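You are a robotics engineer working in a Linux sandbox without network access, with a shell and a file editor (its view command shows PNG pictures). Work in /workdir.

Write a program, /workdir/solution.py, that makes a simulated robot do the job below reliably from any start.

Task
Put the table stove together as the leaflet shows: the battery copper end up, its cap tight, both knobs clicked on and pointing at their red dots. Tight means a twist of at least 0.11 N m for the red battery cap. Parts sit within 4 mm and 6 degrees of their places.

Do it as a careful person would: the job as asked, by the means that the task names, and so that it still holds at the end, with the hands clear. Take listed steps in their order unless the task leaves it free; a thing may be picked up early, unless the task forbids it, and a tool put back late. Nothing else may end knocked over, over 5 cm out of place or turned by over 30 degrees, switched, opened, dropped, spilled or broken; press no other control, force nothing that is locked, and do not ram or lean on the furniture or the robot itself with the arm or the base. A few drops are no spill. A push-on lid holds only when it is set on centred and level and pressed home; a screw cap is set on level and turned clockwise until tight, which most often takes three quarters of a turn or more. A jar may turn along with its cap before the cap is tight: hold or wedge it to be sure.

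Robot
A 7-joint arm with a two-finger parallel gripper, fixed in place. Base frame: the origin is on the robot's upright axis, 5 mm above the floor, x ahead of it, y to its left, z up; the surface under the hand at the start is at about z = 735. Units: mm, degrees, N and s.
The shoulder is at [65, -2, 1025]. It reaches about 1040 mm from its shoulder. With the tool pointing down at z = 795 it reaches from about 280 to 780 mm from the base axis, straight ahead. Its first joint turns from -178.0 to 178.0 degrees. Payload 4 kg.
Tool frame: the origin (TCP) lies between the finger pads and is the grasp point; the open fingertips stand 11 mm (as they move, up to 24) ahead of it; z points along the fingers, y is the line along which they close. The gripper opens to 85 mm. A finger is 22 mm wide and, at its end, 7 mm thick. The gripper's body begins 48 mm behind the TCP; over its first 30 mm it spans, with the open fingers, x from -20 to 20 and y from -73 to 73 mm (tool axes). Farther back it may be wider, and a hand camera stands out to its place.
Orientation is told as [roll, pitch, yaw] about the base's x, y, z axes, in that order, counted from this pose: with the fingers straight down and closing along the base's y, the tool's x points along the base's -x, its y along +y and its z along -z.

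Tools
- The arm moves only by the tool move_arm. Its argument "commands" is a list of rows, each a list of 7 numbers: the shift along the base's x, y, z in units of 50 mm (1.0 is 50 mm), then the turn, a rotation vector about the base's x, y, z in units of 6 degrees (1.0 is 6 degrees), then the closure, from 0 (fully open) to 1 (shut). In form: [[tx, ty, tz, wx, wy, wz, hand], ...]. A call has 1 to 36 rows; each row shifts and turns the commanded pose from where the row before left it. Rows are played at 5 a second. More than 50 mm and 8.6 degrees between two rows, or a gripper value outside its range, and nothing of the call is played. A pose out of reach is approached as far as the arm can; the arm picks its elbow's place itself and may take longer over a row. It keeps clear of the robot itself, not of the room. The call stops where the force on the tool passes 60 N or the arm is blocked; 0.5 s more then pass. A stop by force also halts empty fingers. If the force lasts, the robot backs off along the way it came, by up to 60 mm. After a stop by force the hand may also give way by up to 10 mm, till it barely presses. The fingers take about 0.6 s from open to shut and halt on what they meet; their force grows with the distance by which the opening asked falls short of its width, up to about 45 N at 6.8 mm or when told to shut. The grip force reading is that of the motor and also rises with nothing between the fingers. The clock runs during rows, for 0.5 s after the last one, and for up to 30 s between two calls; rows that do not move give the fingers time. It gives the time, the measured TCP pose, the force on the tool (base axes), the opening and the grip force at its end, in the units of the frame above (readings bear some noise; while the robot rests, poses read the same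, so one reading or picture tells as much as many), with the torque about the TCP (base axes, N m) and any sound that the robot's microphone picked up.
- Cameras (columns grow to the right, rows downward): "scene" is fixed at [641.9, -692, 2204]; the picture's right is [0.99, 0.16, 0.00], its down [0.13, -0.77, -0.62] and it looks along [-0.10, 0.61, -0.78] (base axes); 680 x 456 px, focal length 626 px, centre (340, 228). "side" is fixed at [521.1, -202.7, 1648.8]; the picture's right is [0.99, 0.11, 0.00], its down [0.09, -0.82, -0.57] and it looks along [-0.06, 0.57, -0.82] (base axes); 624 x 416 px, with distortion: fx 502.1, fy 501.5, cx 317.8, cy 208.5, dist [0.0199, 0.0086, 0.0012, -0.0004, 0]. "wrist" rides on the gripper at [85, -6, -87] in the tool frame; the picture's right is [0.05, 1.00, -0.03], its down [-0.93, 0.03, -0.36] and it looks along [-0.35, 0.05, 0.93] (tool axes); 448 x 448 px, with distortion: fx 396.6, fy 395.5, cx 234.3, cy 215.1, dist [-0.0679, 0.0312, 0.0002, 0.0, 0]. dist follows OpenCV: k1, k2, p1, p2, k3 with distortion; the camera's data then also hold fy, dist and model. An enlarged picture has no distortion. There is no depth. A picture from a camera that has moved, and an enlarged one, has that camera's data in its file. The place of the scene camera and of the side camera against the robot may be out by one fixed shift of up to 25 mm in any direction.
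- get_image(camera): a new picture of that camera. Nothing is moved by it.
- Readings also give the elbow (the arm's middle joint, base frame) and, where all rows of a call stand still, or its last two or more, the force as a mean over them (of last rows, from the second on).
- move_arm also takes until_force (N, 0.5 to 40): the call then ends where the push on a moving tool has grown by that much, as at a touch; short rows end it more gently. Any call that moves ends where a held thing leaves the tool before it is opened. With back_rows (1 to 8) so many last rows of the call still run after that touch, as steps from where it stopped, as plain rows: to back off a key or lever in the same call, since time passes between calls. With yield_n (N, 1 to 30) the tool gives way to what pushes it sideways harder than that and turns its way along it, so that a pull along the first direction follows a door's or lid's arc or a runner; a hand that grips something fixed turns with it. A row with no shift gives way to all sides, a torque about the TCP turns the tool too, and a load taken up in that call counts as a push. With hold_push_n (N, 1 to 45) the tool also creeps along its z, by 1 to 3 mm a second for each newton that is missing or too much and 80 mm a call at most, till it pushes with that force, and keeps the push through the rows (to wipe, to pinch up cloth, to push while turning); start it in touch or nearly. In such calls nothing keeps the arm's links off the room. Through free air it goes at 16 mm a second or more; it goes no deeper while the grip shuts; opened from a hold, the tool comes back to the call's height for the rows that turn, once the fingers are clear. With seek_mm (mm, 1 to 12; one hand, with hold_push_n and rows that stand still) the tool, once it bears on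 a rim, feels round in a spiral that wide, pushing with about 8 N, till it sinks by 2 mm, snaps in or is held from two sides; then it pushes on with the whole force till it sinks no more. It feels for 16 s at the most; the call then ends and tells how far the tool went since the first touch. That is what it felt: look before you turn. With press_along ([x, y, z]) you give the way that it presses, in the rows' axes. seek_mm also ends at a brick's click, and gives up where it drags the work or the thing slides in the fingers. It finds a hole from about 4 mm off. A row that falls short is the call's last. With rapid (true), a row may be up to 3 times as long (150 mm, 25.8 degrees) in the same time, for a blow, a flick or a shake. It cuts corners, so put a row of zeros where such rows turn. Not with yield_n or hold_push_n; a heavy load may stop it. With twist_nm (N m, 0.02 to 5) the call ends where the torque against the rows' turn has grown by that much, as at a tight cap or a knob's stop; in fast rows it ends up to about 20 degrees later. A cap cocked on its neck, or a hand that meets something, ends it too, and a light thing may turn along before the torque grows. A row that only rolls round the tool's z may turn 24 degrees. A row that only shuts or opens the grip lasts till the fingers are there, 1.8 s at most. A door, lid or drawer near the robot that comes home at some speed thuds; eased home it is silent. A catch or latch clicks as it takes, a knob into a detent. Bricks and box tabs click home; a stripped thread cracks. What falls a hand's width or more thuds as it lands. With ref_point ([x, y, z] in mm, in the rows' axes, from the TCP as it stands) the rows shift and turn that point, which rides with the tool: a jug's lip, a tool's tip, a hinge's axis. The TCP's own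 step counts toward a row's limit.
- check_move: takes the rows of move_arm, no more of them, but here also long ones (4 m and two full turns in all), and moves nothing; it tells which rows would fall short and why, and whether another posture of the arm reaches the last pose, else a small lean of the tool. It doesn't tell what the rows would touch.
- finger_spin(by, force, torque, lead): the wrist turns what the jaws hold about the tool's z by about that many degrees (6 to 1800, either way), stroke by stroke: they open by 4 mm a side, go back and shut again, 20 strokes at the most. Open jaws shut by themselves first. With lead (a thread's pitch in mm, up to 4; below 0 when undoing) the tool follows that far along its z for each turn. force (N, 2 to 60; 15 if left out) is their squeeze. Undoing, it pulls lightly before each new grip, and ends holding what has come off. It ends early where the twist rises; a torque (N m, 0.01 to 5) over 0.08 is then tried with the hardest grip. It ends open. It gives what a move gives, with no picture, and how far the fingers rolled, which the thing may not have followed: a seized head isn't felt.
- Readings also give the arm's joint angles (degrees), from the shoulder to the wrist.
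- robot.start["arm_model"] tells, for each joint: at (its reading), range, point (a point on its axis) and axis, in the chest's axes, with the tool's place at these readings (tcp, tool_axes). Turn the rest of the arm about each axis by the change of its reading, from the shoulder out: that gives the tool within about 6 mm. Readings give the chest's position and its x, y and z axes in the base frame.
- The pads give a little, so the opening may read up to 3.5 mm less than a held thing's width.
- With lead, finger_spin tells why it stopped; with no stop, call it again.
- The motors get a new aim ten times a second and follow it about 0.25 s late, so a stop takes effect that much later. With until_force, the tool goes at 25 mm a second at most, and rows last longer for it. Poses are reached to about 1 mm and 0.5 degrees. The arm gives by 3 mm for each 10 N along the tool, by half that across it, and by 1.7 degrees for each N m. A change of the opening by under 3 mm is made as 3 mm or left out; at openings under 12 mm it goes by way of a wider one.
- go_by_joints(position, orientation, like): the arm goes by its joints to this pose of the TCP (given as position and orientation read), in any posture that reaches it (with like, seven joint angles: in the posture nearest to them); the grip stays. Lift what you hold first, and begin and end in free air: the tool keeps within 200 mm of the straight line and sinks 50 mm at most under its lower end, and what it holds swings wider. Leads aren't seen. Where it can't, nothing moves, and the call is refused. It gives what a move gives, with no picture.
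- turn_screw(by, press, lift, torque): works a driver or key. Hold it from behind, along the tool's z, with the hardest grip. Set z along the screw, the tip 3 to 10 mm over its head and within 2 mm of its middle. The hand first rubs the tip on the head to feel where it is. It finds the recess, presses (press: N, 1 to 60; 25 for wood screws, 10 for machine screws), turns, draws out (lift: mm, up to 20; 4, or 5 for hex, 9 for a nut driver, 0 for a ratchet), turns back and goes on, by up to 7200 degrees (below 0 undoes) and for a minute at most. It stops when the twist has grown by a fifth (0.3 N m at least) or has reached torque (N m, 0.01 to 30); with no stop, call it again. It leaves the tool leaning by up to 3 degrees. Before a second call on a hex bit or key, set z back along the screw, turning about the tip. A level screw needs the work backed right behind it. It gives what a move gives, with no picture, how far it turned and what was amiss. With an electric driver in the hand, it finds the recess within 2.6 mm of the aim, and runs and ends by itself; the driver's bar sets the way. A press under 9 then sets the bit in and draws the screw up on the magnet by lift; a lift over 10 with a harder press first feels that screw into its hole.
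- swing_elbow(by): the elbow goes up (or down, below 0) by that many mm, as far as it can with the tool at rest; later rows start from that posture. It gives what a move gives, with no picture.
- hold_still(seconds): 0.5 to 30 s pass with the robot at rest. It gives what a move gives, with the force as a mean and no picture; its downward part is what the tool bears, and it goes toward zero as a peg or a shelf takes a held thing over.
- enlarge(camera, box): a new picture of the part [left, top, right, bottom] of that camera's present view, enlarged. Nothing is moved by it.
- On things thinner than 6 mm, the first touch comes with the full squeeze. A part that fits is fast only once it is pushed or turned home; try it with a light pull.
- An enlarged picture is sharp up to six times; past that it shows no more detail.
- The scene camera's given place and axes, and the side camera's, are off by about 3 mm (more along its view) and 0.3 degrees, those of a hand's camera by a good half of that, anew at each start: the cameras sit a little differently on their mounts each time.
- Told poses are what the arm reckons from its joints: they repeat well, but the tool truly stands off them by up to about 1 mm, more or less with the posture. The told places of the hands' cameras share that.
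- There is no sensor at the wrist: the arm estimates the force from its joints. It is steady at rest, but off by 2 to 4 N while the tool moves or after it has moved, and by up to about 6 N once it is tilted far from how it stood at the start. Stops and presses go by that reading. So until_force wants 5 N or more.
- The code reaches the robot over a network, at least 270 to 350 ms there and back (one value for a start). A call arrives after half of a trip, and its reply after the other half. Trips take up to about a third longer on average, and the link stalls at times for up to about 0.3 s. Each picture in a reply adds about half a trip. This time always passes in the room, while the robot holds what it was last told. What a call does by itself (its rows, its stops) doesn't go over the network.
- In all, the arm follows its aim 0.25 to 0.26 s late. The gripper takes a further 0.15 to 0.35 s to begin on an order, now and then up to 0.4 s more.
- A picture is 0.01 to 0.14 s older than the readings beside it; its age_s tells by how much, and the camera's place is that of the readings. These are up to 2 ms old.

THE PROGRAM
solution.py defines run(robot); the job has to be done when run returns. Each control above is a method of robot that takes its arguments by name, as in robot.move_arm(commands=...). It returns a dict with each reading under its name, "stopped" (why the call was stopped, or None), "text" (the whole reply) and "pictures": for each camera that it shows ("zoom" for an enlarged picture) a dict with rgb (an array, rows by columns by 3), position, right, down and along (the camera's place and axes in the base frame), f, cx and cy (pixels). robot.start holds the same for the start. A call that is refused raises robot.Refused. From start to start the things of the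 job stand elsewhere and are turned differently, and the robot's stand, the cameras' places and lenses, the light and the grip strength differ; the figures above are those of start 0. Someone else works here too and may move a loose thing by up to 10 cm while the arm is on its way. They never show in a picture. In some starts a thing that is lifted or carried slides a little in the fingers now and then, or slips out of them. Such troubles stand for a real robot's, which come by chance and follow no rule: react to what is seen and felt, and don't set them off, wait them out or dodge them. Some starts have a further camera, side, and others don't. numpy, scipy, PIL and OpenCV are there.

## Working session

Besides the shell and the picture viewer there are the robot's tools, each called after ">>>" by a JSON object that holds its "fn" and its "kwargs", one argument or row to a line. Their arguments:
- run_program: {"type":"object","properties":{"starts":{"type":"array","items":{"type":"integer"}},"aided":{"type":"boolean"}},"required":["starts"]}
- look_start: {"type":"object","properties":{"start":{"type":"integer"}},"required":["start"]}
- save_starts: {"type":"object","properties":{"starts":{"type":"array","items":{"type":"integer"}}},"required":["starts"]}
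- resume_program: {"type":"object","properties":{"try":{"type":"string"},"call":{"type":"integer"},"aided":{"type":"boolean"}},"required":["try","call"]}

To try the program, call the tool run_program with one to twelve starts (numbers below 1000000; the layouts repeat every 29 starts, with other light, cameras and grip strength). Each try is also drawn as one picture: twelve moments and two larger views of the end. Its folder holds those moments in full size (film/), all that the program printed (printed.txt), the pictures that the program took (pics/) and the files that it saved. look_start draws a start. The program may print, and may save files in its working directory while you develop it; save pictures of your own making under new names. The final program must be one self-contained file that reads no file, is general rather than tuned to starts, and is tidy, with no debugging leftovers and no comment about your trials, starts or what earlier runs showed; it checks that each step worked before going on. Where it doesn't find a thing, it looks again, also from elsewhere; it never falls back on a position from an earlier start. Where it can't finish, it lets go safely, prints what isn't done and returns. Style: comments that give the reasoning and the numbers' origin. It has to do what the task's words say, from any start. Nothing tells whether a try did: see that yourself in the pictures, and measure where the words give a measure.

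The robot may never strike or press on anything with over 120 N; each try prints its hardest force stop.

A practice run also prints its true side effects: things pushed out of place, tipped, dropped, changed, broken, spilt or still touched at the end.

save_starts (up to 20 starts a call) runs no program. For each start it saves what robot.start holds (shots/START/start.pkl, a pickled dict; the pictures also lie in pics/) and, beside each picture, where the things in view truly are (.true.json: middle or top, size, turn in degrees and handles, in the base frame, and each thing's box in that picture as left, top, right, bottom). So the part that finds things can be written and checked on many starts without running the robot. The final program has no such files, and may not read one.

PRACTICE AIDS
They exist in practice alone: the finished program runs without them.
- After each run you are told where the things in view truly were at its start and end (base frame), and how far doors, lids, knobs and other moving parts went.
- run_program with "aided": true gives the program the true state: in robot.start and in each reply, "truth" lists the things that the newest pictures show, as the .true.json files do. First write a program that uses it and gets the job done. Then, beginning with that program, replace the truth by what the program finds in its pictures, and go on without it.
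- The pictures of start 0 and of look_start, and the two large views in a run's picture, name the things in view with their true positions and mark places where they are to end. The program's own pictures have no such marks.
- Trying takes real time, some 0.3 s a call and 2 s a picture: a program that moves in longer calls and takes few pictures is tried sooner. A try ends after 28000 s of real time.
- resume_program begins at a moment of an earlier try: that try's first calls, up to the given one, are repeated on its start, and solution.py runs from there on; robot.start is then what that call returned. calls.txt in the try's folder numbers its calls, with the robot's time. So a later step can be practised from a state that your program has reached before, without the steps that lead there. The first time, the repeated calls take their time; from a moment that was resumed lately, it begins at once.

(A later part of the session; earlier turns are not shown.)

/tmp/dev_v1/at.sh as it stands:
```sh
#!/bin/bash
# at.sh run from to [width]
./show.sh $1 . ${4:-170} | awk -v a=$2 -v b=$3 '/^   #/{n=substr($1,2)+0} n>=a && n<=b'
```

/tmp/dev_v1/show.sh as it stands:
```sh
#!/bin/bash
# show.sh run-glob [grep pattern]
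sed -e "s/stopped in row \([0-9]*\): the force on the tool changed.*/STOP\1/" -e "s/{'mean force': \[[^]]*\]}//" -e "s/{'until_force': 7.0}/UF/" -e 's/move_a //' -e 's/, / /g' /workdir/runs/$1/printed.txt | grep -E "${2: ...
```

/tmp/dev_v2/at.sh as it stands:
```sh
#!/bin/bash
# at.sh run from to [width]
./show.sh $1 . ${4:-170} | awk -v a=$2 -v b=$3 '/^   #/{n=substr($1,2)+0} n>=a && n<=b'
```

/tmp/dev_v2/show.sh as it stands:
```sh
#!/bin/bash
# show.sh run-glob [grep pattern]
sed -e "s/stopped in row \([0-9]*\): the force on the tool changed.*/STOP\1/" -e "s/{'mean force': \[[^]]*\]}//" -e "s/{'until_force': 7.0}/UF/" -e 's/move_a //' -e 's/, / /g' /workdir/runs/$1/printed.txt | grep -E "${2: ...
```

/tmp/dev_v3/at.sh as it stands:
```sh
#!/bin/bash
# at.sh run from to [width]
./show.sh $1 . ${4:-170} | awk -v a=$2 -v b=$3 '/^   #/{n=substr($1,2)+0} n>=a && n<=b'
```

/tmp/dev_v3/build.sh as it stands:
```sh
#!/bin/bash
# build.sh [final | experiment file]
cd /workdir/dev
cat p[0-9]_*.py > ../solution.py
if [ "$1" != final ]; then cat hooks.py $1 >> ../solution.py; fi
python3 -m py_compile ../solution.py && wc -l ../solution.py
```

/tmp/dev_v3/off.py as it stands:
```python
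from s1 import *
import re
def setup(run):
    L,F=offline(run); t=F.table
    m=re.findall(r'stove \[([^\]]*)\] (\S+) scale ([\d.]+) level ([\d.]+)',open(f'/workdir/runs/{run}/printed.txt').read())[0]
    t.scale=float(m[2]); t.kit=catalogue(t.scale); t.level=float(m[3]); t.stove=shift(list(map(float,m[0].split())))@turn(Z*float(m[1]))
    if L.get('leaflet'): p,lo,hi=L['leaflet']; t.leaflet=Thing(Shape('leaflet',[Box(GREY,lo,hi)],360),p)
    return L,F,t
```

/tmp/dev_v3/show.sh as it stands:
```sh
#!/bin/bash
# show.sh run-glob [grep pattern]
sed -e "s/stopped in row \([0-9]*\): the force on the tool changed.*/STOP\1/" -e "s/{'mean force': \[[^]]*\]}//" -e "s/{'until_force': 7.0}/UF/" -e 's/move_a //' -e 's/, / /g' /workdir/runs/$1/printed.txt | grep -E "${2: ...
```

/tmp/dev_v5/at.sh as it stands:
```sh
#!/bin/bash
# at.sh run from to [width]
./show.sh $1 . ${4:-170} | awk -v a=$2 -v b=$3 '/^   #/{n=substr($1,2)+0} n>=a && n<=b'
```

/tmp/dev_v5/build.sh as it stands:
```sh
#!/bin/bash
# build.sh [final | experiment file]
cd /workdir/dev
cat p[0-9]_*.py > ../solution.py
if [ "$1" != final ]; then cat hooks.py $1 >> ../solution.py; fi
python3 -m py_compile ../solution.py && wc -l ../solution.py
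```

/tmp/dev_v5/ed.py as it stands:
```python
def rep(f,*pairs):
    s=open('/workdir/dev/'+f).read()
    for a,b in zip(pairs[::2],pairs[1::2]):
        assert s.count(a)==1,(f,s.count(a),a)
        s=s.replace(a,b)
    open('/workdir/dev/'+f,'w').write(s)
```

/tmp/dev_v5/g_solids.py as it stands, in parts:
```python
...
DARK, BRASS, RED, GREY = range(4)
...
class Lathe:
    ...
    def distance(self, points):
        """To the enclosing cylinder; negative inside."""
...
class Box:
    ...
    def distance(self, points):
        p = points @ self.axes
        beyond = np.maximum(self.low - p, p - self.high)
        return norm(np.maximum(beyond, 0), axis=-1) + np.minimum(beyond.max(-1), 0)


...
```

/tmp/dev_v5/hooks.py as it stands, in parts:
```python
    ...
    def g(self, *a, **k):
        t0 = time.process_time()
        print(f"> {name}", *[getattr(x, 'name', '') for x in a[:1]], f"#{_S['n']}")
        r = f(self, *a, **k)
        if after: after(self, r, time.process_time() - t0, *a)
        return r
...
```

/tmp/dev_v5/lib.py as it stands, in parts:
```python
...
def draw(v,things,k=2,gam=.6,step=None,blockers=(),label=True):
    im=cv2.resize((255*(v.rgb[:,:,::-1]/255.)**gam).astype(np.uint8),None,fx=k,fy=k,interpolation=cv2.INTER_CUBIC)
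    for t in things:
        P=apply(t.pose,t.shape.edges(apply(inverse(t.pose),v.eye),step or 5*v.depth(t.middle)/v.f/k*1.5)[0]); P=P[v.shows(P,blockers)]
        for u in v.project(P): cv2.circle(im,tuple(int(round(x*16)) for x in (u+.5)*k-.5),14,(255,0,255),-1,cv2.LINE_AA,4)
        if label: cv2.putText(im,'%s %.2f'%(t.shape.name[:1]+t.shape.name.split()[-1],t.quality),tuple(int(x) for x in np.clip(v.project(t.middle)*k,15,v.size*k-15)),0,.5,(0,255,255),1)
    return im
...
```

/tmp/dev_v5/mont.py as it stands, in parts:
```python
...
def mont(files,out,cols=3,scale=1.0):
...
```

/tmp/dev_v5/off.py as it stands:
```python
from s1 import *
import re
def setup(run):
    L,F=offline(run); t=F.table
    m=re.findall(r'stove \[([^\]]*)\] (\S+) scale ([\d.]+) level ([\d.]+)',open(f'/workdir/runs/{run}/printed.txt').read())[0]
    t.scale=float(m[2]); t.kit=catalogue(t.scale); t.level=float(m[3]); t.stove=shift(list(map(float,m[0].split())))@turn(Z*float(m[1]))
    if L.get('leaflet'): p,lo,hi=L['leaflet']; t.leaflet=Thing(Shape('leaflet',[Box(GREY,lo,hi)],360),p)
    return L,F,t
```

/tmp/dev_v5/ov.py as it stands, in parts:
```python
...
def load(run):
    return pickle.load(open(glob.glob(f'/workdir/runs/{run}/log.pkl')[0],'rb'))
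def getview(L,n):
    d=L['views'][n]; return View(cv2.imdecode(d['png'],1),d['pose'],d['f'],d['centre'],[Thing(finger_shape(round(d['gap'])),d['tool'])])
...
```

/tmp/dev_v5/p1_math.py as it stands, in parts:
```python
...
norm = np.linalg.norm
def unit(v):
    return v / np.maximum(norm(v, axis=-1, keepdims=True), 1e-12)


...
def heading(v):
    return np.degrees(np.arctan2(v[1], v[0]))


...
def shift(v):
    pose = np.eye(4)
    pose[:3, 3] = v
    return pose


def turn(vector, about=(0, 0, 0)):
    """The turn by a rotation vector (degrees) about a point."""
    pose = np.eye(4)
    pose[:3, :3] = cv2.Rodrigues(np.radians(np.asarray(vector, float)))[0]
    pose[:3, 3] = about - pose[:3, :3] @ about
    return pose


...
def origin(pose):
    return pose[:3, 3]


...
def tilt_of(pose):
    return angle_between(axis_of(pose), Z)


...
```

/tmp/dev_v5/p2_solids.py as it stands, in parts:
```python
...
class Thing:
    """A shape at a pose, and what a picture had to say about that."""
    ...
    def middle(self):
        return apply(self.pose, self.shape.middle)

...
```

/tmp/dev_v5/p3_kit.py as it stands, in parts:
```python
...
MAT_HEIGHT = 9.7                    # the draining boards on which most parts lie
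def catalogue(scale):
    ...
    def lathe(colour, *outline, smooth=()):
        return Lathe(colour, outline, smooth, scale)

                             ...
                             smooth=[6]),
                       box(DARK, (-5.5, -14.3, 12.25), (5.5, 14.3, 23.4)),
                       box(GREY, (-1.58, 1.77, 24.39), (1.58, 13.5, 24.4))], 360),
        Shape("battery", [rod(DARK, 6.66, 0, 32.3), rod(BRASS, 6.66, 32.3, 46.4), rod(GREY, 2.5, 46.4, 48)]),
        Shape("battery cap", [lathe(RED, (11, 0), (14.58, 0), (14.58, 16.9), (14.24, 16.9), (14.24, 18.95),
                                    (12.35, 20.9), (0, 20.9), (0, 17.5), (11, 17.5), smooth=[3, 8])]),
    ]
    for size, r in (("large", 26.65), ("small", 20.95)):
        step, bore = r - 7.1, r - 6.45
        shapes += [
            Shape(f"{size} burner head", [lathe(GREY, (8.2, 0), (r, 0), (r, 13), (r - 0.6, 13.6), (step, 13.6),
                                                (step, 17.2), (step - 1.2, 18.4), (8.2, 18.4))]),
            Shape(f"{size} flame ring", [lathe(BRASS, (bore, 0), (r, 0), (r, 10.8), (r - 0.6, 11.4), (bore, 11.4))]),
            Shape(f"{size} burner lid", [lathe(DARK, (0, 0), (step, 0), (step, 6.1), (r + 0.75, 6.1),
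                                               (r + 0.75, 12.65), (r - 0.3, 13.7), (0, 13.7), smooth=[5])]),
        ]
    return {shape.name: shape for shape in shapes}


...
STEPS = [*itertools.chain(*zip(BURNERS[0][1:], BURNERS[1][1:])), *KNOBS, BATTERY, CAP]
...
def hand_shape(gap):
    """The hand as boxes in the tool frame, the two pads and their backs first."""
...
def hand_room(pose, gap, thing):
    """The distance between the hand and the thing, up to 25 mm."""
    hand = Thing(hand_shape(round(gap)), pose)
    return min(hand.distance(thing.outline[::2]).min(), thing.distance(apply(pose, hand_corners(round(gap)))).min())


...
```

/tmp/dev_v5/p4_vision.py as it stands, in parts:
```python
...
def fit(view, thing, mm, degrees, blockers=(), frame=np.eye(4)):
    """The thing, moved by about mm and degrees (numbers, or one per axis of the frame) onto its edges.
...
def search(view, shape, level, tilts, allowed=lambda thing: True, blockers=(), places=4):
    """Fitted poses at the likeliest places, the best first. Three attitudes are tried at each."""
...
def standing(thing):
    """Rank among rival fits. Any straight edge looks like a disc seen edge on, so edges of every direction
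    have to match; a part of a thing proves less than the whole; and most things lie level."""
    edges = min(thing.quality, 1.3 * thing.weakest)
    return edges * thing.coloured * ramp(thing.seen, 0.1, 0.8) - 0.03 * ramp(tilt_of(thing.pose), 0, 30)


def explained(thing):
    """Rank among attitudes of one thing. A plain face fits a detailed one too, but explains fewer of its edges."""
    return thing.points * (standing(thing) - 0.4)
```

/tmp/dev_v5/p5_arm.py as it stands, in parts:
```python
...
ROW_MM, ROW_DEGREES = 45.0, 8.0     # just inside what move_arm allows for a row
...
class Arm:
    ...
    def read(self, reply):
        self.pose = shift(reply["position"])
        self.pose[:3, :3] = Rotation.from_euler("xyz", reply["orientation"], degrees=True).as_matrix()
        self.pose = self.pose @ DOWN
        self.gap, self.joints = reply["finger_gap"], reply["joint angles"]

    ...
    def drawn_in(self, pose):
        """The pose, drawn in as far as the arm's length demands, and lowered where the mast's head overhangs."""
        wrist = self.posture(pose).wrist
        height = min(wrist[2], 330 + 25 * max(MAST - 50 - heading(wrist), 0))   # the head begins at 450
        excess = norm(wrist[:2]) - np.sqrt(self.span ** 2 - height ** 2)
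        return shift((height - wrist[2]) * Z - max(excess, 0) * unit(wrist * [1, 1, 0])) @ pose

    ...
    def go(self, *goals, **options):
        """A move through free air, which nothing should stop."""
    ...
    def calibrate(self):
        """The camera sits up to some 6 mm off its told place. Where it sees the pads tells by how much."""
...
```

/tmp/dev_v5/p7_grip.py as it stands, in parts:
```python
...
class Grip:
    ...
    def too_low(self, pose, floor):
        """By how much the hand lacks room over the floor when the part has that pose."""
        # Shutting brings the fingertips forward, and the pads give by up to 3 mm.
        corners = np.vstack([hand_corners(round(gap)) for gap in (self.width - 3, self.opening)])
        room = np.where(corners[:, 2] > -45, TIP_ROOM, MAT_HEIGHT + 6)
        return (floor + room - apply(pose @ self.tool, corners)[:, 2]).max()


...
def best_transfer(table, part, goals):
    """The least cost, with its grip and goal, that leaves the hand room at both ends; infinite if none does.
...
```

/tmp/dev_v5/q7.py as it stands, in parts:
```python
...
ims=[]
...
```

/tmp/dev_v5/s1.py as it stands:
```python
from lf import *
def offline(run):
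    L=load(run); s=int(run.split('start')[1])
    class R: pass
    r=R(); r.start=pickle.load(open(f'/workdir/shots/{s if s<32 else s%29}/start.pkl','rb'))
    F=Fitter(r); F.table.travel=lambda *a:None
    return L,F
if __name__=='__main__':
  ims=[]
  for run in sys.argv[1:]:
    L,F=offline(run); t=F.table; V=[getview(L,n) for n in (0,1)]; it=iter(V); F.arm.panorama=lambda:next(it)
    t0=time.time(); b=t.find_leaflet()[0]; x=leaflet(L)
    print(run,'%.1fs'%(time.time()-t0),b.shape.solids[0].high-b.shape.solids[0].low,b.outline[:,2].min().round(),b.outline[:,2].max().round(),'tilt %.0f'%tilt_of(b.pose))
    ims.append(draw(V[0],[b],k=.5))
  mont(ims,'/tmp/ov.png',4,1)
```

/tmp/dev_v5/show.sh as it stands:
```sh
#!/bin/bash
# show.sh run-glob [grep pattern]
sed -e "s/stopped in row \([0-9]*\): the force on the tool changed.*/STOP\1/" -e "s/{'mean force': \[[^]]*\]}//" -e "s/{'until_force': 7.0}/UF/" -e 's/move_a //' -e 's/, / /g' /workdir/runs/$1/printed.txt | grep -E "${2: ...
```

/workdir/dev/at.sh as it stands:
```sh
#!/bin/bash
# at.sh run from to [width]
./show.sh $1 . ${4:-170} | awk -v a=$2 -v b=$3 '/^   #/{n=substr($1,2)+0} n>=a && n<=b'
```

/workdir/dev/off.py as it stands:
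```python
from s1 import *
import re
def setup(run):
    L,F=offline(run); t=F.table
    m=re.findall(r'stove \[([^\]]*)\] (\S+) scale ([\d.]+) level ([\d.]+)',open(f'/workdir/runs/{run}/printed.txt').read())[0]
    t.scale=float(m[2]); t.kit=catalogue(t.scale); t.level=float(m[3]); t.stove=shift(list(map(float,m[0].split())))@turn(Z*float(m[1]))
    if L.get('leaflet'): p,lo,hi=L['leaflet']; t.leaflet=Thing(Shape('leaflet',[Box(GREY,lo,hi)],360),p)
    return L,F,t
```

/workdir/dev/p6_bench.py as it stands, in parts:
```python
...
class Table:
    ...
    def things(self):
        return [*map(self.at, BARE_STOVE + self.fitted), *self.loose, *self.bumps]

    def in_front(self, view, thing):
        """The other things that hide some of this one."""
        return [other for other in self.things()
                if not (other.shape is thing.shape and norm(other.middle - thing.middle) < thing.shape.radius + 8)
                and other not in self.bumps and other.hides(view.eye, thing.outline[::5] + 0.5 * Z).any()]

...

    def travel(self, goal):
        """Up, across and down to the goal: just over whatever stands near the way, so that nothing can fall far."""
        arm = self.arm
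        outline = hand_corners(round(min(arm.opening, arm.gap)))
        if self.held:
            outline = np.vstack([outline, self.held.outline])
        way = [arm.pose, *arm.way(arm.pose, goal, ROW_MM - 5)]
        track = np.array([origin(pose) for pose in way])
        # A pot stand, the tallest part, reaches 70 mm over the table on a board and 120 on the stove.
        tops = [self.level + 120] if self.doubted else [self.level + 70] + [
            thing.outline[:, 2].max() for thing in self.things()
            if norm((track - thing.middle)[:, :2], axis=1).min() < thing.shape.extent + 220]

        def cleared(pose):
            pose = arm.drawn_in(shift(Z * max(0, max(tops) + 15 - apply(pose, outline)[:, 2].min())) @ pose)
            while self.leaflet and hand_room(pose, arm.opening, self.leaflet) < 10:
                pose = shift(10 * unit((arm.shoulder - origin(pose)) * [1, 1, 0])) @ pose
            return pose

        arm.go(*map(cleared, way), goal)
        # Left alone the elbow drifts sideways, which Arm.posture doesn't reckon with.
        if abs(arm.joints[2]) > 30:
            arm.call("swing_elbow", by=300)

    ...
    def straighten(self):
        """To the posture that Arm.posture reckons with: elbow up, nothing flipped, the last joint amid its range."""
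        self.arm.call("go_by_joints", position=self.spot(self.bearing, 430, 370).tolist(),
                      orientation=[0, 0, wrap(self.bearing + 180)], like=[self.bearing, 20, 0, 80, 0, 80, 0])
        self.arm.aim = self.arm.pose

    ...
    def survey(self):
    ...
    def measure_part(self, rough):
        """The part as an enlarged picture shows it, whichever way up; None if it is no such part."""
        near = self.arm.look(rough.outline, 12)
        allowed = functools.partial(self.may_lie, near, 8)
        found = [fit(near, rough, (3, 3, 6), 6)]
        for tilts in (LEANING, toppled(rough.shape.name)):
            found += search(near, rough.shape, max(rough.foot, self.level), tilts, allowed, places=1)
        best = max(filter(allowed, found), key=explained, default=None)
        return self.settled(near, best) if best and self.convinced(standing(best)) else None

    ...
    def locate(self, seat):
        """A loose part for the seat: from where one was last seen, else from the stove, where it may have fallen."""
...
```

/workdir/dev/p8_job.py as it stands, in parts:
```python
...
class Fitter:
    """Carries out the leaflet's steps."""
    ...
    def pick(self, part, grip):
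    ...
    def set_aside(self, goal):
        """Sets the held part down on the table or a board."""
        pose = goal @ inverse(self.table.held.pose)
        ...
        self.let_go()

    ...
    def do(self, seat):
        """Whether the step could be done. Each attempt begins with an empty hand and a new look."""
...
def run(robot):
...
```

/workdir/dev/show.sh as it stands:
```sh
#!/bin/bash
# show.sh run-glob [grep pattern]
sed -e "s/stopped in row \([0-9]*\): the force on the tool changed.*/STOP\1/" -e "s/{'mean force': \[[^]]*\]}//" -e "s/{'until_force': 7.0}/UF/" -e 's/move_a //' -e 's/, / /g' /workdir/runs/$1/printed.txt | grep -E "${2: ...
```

View /workdir/runs/028_start247/film.png

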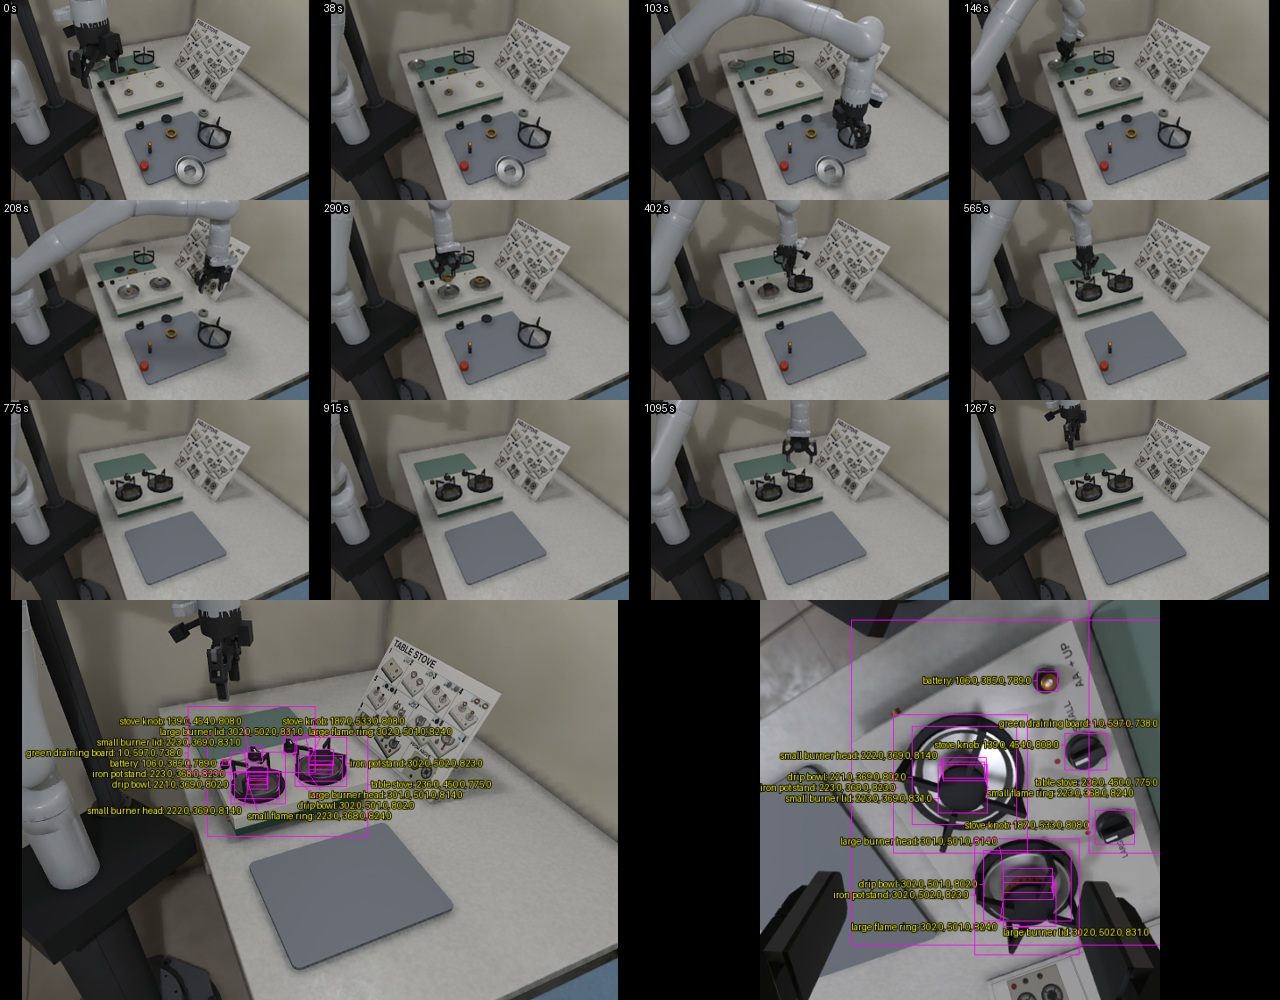

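```bash
cd /workdir/dev && ./at.sh 028_start247 314 326 200; cat > dr.py <<'E'
# all drops
import glob,re,pickle,numpy as np
for d in sorted(glob.glob('/workdir/runs/0[12][0-9]_*/printed.txt')):
    L=open(d).read().split('\n'); run=d.split('/')[-2]
    if run[:3]<'016': continue
    name=''; tg=0; picks=0; out=[]; lev=740
    for l in L:
        m=re.search(r'level ([\d.]+)',l)
        if m: lev=float(m[1])
        if l.startswith('> do'): name=' '.join(l.split()[2:-1])
        if l.startswith('> plan'): picks+=1; k=0
        m=re.match(r'   #(\d+) ([\d.]+) move_a n(\d+).* p\[([^\]]*)\].* g([\d.-]+)/([\d.-]+)',l)
        if not m: continue
        t=float(m[2]); 
        if float(m[6])>20 and not tg: tg=t; p0=np.array(eval(m[4]))
        if 'held thing left' in l:
            p=np.array(eval(m[4])); out.append('%s row %s/%s dt%.1f h%.0f d%.0f'%(name,re.search(r'row (\d+)',l)[1],m[3],t-tg,p[2]-p0[2],np.linalg.norm((p-p0)[:2])))
        if float(m[6])<5: tg=0
    if out: print(run,picks,out)
E
python3 dr.py
```

```text
   #315 621.7 n15  p[513.7 160.3 909.9] o[-0.3 -0.1 -104.7] F[-1.5 -0.7 0.5] T[0.31 -0.34 0.03] g26.0/0.1 j[ 8 58 60]  
   #316 623.4 n1  p[513.6 160.5 910.1] o[-0.2 -0.1 -104.7] F[-1.4 -0.8 0.4] T[0.33 -0.34 0.03] g85.2/0.1 j[ 8 58 60]  
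  v91 search battery cap q0.73 s1.00 c1.0 at[498.2 120.8 751.8] tilt 0.3  err[ 0.2 -1.2 -2.2] truetilt 0
  v92 measure_part battery cap q0.80 s1.00 c1.0 at[498.2 121.4 752.6] tilt 0.2 d[0.  0.6 0.8] [ 0.2  0.2 -0. ] err[ 0.2 -0.6 -1.4] truetilt 0
  v92 search battery cap q0.80 s1.00 c1.0 at[498.2 121.4 752.6] tilt 0.2  err[ 0.2 -0.6 -1.4] truetilt 0
  v92 search battery cap q0.55 s1.00 c1.0 at[498.3 122.  750.9] tilt 179.6  err[ 0.3 -0.  -3.1] truetilt 0
> plan  #318
  plan 2.0s ('cost 0.00' 'width 30.3' 'lean pick 0 drop 0' array([ 0.   0.  31.2]))
   #319 629.0 n6  p[498.5 122.4 819.0] o[0.0 0.2 -105.2] F[-0.7 0.0 -0.4] T[0.14 -0.2 -0.04] g42.8/0.0 j[ 6 41 65]  
  v93 pick battery cap q0.81 s1.00 c1.0 at[498.3 121.  753.2] tilt 0.2 d[-0.  -0.7 -0.1] [-0.   0.2 -0. ] err[ 0.3 -1.  -0.8] truetilt 0
   #321 632.5 n3 UF p[498.6 120.9 773.3] o[0.3 -0.2 -105.1] F[0.4 0.0 0.2] T[0.13 0.0 0.12] g42.8/0.1 j[ 6 34 65]  
   #322 634.1 n1  p[498.5 120.8 773.2] o[0.3 -0.2 -105.1] F[0.3 0.1 0.2] T[0.11 -0.02 0.12] g30.0/47.1 j[ 6 34 65]  
   #323 635.7 n1 {'until_force': 14.0} p[498.5 120.5 793.2] o[0.3 -0.1 -105.2] F[-1.1 -0.5 -1.5] T[0.22 -0.14 0.0] g30.0/47.1 j[ 6 37 64]  
   #324 638.1 n18  p[393.0 190.8 897.8] o[0.4 -0.4 -89.1] F[-0.2 -1.4 0.0] T[0.41 -0.12 0.17] g0.0/37.4 j[ 2 48 61] stopped in row 7: the held thing left the tool; the commanded pose is now the measur
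battery cap: the arm stopped in row 7: the held thing left the tool; the commanded pose is now the measured one
   #325 639.2 n1  p[393.1 190.9 897.9] o[0.4 -0.4 -89.2] F[0.2 -0.7 -0.3] T[0.33 -0.07 0.16] g0.0/37.7 j[ 2 48 61]  {'heard': 'thud thud'}
   #326 640.9 n1  p[393.1 190.9 897.9] o[0.4 -0.4 -89.2] F[0.1 -0.7 -0.2] T[0.35 -0.08 0.16] g42.0/0.0 j[ 2 48 61]  
016_start5 15 ['drip bowl row 13/13 dt5.3 h106 d315']
016_start9 17 ['pot stand row 5/13 dt4.1 h119 d51']
018_start8 19 ['drip bowl row 11/15 dt4.7 h91 d308', 'small burner head row 1/11 dt0.0 h0 d0', 'battery row 8/14 dt4.0 h135 d170']
019_start15 4 ['drip bowl row 11/15 dt13.8 h83 d79']
020_start21 18 ['large burner head row 5/10 dt3.9 h88 d77', 'large burner lid row 5/9 dt3.3 h102 d73']
020_start24 13 ['knob row 7/16 dt4.0 h125 d108']
021_start22 15 ['large burner head row 4/12 dt3.4 h84 d55']
021_start28 16 ['battery row 9/11 dt4.6 h123 d202']
022_start100 15 ['small flame ring row 1/1 dt2.0 h20 d0']
022_start106 17 ['small burner head row 4/12 dt3.4 h104 d51', 'small burner lid row 8/11 dt3.9 h109 d166', 'small burner lid row 9/11 dt4.5 h96 d175']
023_start113 17 ['battery row 9/11 dt4.2 h120 d156', 'battery row 15/31 dt6.0 h129 d269']
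028_start111 15 ['drip bowl row 8/14 dt4.1 h89 d209']
028_start207 18 ['drip bowl row 8/13 dt3.9 h86 d208', 'knob row 8/26 dt3.8 h118 d69']
028_start209 16 ['knob row 5/18 dt3.6 h124 d41']
028_start247 15 ['pot stand row 4/16 dt3.4 h125 d19', 'battery cap row 7/18 dt4.0 h125 d127']
```

```bash
cd /workdir/dev && export OMP_NUM_THREADS=1 OPENBLAS_NUM_THREADS=1 && cat > dr2.py <<'E'
# where dropped things came to rest
import glob,re,pickle,numpy as np
NAME={'iron pot stand':'pot stand','stove knob':'knob','red battery cap':'battery cap'}
for d in sorted(glob.glob('/workdir/runs/0[12][0-9]_*/printed.txt')):
    L=open(d).read().split('\n'); run=d.split('/')[-2]
    if run[:3]<'016' or run[:3]=='019' or not any('held thing left' in l for l in L): continue
    G=pickle.load(open(d.replace('printed.txt','log.pkl'),'rb'))
    for l in L:
        if l.startswith('> do'): name=' '.join(l.split()[2:-1])
        m=re.match(r'   #(\d+) ([\d.]+) move_a n(\d+).* p\[([^\]]*)\].* g([\d.-]+)/([\d.-]+)',l)
        if not m: continue
        p=np.array(eval(m[4]))
        if 'held thing left' in l:
            u=(p-p0)[:2]; n=np.linalg.norm(u); u=u/max(n,1e-6); c=None
            for v in G['views']:
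                if v['call']>int(m[1]):
                    T=[x for x in v['truth'] if NAME.get(x['name'],x['name'])==name]
                    if T: c=min(T,key=lambda x:np.linalg.norm((x['centre']-p)[:2])); break
            if c: e=(c['centre']-p)[:2]; print(run,name,'went %.0f: along %.0f aside %.0f z %.0f tilt %s'%(n,e@u,u[0]*e[1]-u[1]*e[0],c['centre'][2],c['tilt']))
        p0=p
E
python3 dr2.py; python3 -c "import mujoco" 2>&1 | tail -1
```

```text
016_start5 drip bowl went 315: along -106 aside 43 z 809 tilt 0
016_start9 pot stand went 50: along -18 aside -14 z 788 tilt 0
018_start8 drip bowl went 308: along -126 aside -63 z 755 tilt 11
018_start8 small burner head went 1: along -1 aside -2 z 758 tilt 0
018_start8 battery went 171: along -91 aside 15 z 756 tilt 90
020_start21 large burner head went 77: along -60 aside 1 z 764 tilt 0
020_start21 large burner lid went 73: along -79 aside 11 z 762 tilt 0
020_start24 knob went 108: along -19 aside 18 z 768 tilt 90
021_start22 large burner head went 56: along -56 aside 2 z 764 tilt 0
021_start28 battery went 202: along -113 aside 32 z 758 tilt 90
022_start100 small flame ring went 0: along -2 aside 0 z 765 tilt 0
022_start106 small burner head went 51: along -38 aside 1 z 762 tilt 19
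022_start106 small burner lid went 166: along -67 aside -21 z 758 tilt 166
022_start106 small burner lid went 174: along -38 aside -40 z 764 tilt 0
023_start113 battery went 156: along -62 aside -12 z 746 tilt 90
023_start113 battery went 269: along 12 aside 19 z 737 tilt 90
028_start111 drip bowl went 208: along -121 aside 13 z 767 tilt 11
028_start207 drip bowl went 209: along -172 aside -84 z 750 tilt 0
028_start207 knob went 69: along -43 aside -37 z 759 tilt 83
028_start209 knob went 41: along -51 aside -10 z 762 tilt 0
028_start247 pot stand went 18: along -26 aside 44 z 772 tilt 0
028_start247 battery cap went 127: along -570 aside 460 z 9 tilt 90
```

```bash
cd /workdir/dev && grep -n "held thing left" /workdir/runs/022_start106/printed.txt | cut -c1-30; ./show.sh 022_start106 . 150 | awk '/^small burner lid: /{n++} n==1' | sed -e 's/F\[.*g[0-9]/ g/' | head -30
```

```text
129:   #105 183.1 move_a n12  
130:small burner head: the arm
256:   #190 332.9 move_a n11  
257:small burner lid: the arm 
289:   #207 375.7 move_a n11  
290:small burner lid: the arm 
small burner lid: the arm stopped in row 8: the held thing left the tool; the commanded pose is now the measured one
   #191 333.9 n1  p[398.4 314.2 893.8] o[-0.1 -0.3 147.1]  g.0/29.5 j[  9  54 -70]  
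   #192 335.6 n1  p[398.5 314.2 893.8] o[-0.1 -0.3 147.1]  g6.4/0.1 j[  9  54 -70]  
   #193 337.0 n3  p[398.8 314.2 938.6] o[-0.1 -0.2 147.1]  g6.4/0.0 j[  9  61 -71]  
   #194 338.8 n5  p[441.4 297.2 964.4] o[-0.1 -0.2 150.0]  g6.4/0.0 j[  9  67 -64]  
   #195 340.5 n1  p[441.4 297.3 964.4] o[-0.1 -0.1 150.0]  g5.2/0.0 j[  9  67 -64]  
  v58 search small burner lid q0.52 s1.00 c1.0 at[411.4 245.  752.7] tilt 6.2  err[-0.6 -1.  -5.3] truetilt 166
  v58 search small burner lid q0.30 s1.00 c1.0 at[405.6 169.4 768.9] tilt 32.0  err[ -6.4 -76.6  10.9] truetilt 166
  v58 search small burner lid q0.47 s1.00 c1.0 at[409.5 245.9 757.1] tilt 169.7  err[-2.5 -0.1 -0.9] truetilt 166
  v58 search small burner lid q0.26 s1.00 c1.0 at[402.2 165.7 776.6] tilt 80.5  err[ -9.8 -80.3  18.6] truetilt 166
  v58 search small burner lid q0.44 s1.00 c0.9 at[303.8 445.4 829. ] tilt 17.5  err[-108.2  199.4   71. ] truetilt 166
  v58 search small burner lid q0.40 s1.00 c0.9 at[310.6 466.5 828.2] tilt 5.7  err[-101.4  220.5   70.2] truetilt 166
  v58 search small burner lid q0.33 s1.00 c0.9 at[298.5 452.2 833.9] tilt 92.7  err[-113.5  206.2   75.9] truetilt 166
  v58 search small burner lid q0.53 s1.00 c0.8 at[390.3 347.7 841.9] tilt 75.8  err[-21.7 101.7  83.9] truetilt 166
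  v58 search small burner lid q0.54 s0.82 c0.9 at[329.9 442.1 857.8] tilt 12.8  err[-82.1 196.1  99.8] truetilt 166
  v58 search small burner lid q0.49 s1.00 c0.8 at[323.3 419.7 854. ] tilt 25.7  err[-88.7 173.7  96. ] truetilt 166
  v58 search small burner lid q0.43 s1.00 c1.0 at[323.4 447.9 838.4] tilt 156.5  err[-88.6 201.9  80.4] truetilt 166
  v58 search small burner lid q0.48 s1.00 c1.0 at[407.1 329.4 859.2] tilt 76.7  err[ -4.9  83.4 101.2] truetilt 166
   #197 345.3 n6  p[454.5 229.1 908.9] o[0.2 0.2 150.0]  g5.2/0.1 j[ 10  56 -55]  
   #198 346.3 n1  p[454.6 229.0 908.9] o[0.2 0.2 150.0]  g5.2/0.0 j[ 10  56 -55]  
  v60 measure_part small burner lid q0.49 s1.00 c1.0 at[411.5 245.1 753.7] tilt 12.8 d[0.1 0.1 1. ] [ -1.4 -10.1   1.1] err[-0.5 -0.9 -4.3] truetilt 1
  v60 search small burner lid q0.49 s1.00 c1.0 at[411.6 245.  753.8] tilt 13.0  err[-0.4 -1.  -4.2] truetilt 166
  v60 search small burner lid q0.41 s1.00 c1.0 at[410.2 246.  759.6] tilt 167.2  err[-1.8 -0.   1.6] truetilt 166
> plan  #200
  plan 9.6s ('cost 2.79' 'width 44.5' 'lean pick 53 drop 22' array([ 10.3 -10.3  21.7]))
   #201 363.6 n26  p[443.5 211.3 797.8] o[3.4 53.3 -42.4]  g6.4/0.0 j[-48  70 122]  
   #202 366.0 swing_ n0 {'by': 300} p[444.1 211.5 798.4] o[3.4 53.1 -42.4]  g6.4/0.1 j[ -9  77 150]  {'out of reach
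  v61 pick small burner lid q0.59 s0.82 c1.0 at[413.2 244.9 753. ] tilt 12.8 d[ 1.8 -0.2 -0.7] [-0.1  0.1 -0. ] err[ 1.2 -1.1 -5. ] truetilt 166
   #204 369.3 n3 UF p[420.5 236.4 771.5] o[3.3 53.2 -42.4]  g6.4/0.1 j[-11  71 151]  
   #205 371.2 n1  p[420.8 236.3 771.7] o[3.4 53.1 -42.4]  g4.8/36.9 j[-11  71 151]  
```

```bash
cd /workdir/dev && export OMP_NUM_THREADS=1 OPENBLAS_NUM_THREADS=1 && cat q7.py; cat > q13.py <<'E'
from off import *
run,n,name=sys.argv[1].split(':'); n=int(n)
L,F,t=setup(run); v=getview(L,n); ims=[draw(v,[],k=1,gam=.45)]
for f in L['fits']:
    if f['view']==n and f['tag']=='search':
        p=fit(v,Thing(t.kit[name],f['pose']),2,3); print(round(tilt_of(p.pose)),'q %.2f w %.2f c %.2f pts %d st %.2f ex %.1f'%(p.quality,p.weakest,p.coloured,p.points,standing(p),explained(p)))
        ims.append(draw(v,[p],k=1,gam=.45))
mont(ims,'/tmp/ov.png',3,1)
E
python3 q13.py "022_start106:60:small burner lid"
```

```text
from off import *
ims=[]
for a in sys.argv[1:]:
    run,n,name=a.split(':'); n=int(n); L,F,t=setup(run); v=getview(L,n); t.fitted=STEPS[:[s.name for s in STEPS].index(name)]
    R=[r for tl in (LEANING,toppled(name)) for r in search(v,t.kit[name],t.level+5,tl,functools.partial(t.may_lie,v,20),places=3) if standing(r)>.2]
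    print(a,[(x['centre'],x['tilt']) for x in L['views'][n]['truth'] if NAME.get(x['name'],x['name'])==name],[(r.middle.round(),round(tilt_of(r.pose)),round(float(standing(r)),2),round(float(r.seen),2),round(r.coloured,2)) for r in R])
    ims.append(draw(v,R,k=1.3,label=False))
mont(ims,'/tmp/ov.png',3,1)
13 q 0.50 w 0.36 c 1.00 pts 114 st 0.46 ex 6.9
167 q 0.41 w 0.31 c 1.00 pts 186 st 0.38 ex -4.5
```

View /tmp/ov.png

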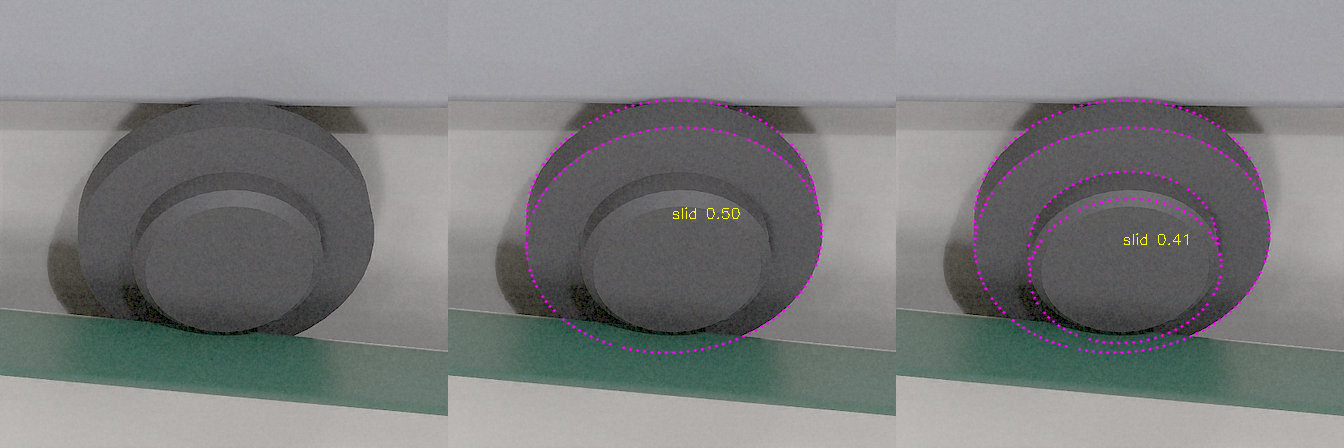

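```bash
cd /workdir/dev && export OMP_NUM_THREADS=1 OPENBLAS_NUM_THREADS=1 && python3 - <<'E'
from ed import rep
s=open('p6_bench.py').read()
a=s.index('    def travel(self, goal):'); b=s.index('        # Left alone the elbow drifts')
s=s[:a]+'''    def clear_height(self, pose):
        """How high the tool has to be there to pass 15 mm over whatever is near."""
        outline = hand_shape(round(min(self.arm.opening, self.arm.gap))).outline[::5]
        # A pot stand, the tallest part, reaches 70 mm over the table on a board and 120 on the stove.
        heights, floor, margin = [origin(pose)[2] - 15], 70, 160
        if self.held:   # it stays low, so that it can't fall far; the parts still to come may be anywhere
            waiting = [self.kit[seat.name].height for seat in STEPS if seat not in self.fitted][1:]
            heights, floor, margin = [], MAT_HEIGHT + max(waiting, default=5), ROW_MM + 10
            outline = np.vstack([outline, self.held.outline])
        outline = outline @ pose[:3, :3].T
        heights.append(self.level + (120 if self.doubted else floor) - outline[:, 2].min())
        for thing in [] if self.doubted else self.things():
            top = thing.outline[:, 2].max()
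            apart = thing.distance(np.array([[*origin(pose)[:2], top]]), 600)
            heights += list(top - outline[norm(outline[:, :2], axis=1) + margin > apart, 2])
        return max(heights) + 15

    def travel(self, goal):
        """Up, across and down to the goal, with no dip on the way."""
        arm = self.arm
        way = [arm.pose, *arm.way(arm.pose, goal, ROW_MM - 5)]
        heights = [self.clear_height(pose) for pose in way]
        heights = np.minimum(np.maximum.accumulate(heights), np.maximum.accumulate(heights[::-1])[::-1])

        def cleared(pose, height):
            pose = arm.drawn_in(shift((height - origin(pose)[2]) * Z) @ pose)
            while self.leaflet and hand_room(pose, arm.opening, self.leaflet) < 10:
                pose = shift(10 * unit((arm.shoulder - origin(pose)) * [1, 1, 0])) @ pose
            return pose

        arm.go(*map(cleared, way, heights), goal)
'''+s[b:]
open('p6_bench.py','w').write(s)
rep('p6_bench.py','''        allowed = functools.partial(self.may_lie, near, 8)
        found = [fit(near, rough, (3, 3, 6), 6)]
''','''        allowed, blockers = functools.partial(self.may_lie, near, 8), self.in_front(near, rough)
        found = [fit(near, rough, (3, 3, 6), 6, blockers)]
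''','tilts, allowed, places=1)','tilts, allowed, blockers, places=1)')
rep('p3_kit.py','''[lathe(DARK, (0, 0), (step, 0), (step, 6.1), (r + 0.75, 6.1),
                                               (r + 0.75, 12.65), (r - 0.3, 13.7), (0, 13.7), smooth=[5])]),''','''[lathe(DARK, (0, 0), (step - 1.9, 0), (step, 1.9), (step, 6.1), (brim, 6.1),
                                               (brim, 12.65), (r - 0.3, 13.7), (0, 13.7), smooth=[6])]),''',
'step, bore = r - 7.1, r - 6.45','step, bore, brim = r - 7.1, r - 6.45, r + 0.75')
E
./build.sh; sed -i 's/p=fit(v,Thing(t.kit\[name\],f\[.pose.\]),2,3)/th=Thing(t.kit[name],f["pose"]); p=fit(v,th,3,5,t.in_front(v,th))/' q13.py; python3 q13.py "022_start106:60:small burner lid"
```

```text
1755 ../solution.py
12 q 0.60 w 0.50 c 1.00 pts 91 st 0.58 ex 16.3
167 q 0.57 w 0.53 c 1.00 pts 188 st 0.54 ex 26.1
```

View /tmp/ov.png

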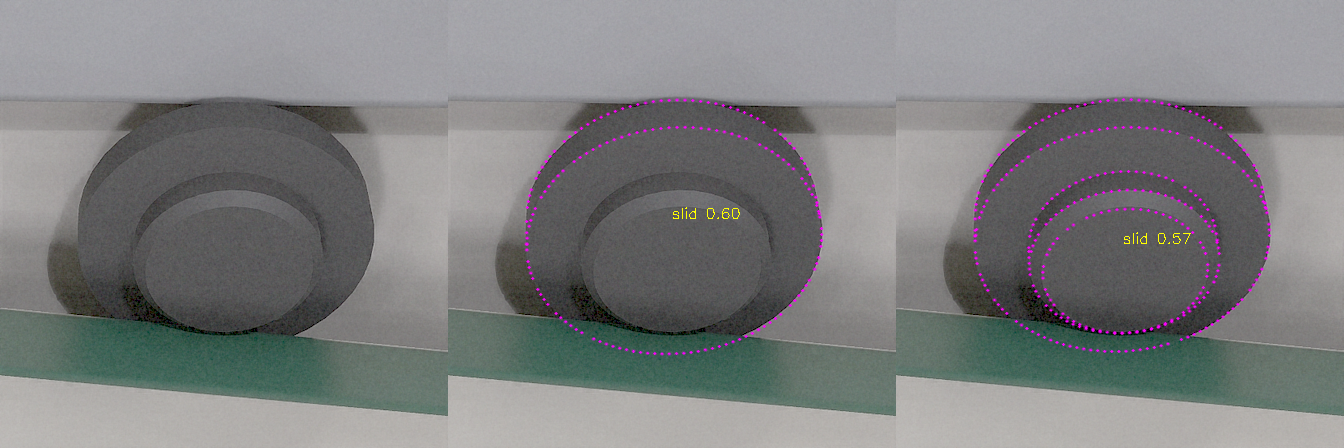

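```bash
cd /workdir/dev && python3 - <<'E'
from ed import rep
rep('p6_bench.py','''        allowed, blockers = functools.partial(self.may_lie, near, 8), self.in_front(near, rough)
''','''        allowed = functools.partial(self.may_lie, near, 8)
        blockers = [thing for thing in self.in_front(near, rough) if thing not in self.loose]
''')
E
cat > e7.py <<'E'
def _upset(self, seat, target):
    part = self.table.locate(seat); shape = part.shape; spot = np.array([*part.middle[:2], part.foot])
    def goals(grip):
        closing, tipping = grip.tool[:3, 1], 0.8 * heading((shape.middle[2], shape.radius))
        for tilt in ((-90, 90) if target == 90 else 180 + np.linspace(-tipping, tipping, 9)):
            pose = turn(tilt * closing) @ shift(-shape.middle)
            pose = shift(-Thing(shape, pose).foot * Z) @ pose
            drop = max(grip.too_low(pose, 0), 0)
            if (pose @ grip.tool)[2, 2] < -0.2 and drop < (25 if target == 180 else 1):
                for yaw in range(0, 360, 30):
                    yield shift(spot + drop * Z) @ turn(yaw * Z) @ pose, drop / 4 + abs(abs(tilt) - target) / 20
    cost, grip, goal = best_transfer(self.table, part, goals)
    print('UPSET', seat.name, target, 'cost %.1f' % cost)
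    if grip:
        self.pick(part, grip); self.set_aside(goal)

def experiment(robot):
    fitter = Fitter(robot); fitter.arm.calibrate(); fitter.table.straighten(); fitter.table.survey()
    for k, seat in enumerate(STEPS):
        kind = seat.name.split()[-1]
        if kind in ('head', 'lid', 'knob', 'cap'):
            try: _upset(fitter, seat, TARGET)
            except Trouble as e: print('UPSET failed', e)
        if not fitter.do(seat):
            print('FAILED', seat.name); return
    print('ALL DONE')
TARGET = 180
E
./build.sh e7.py
```

```text
1783 ../solution.py
```

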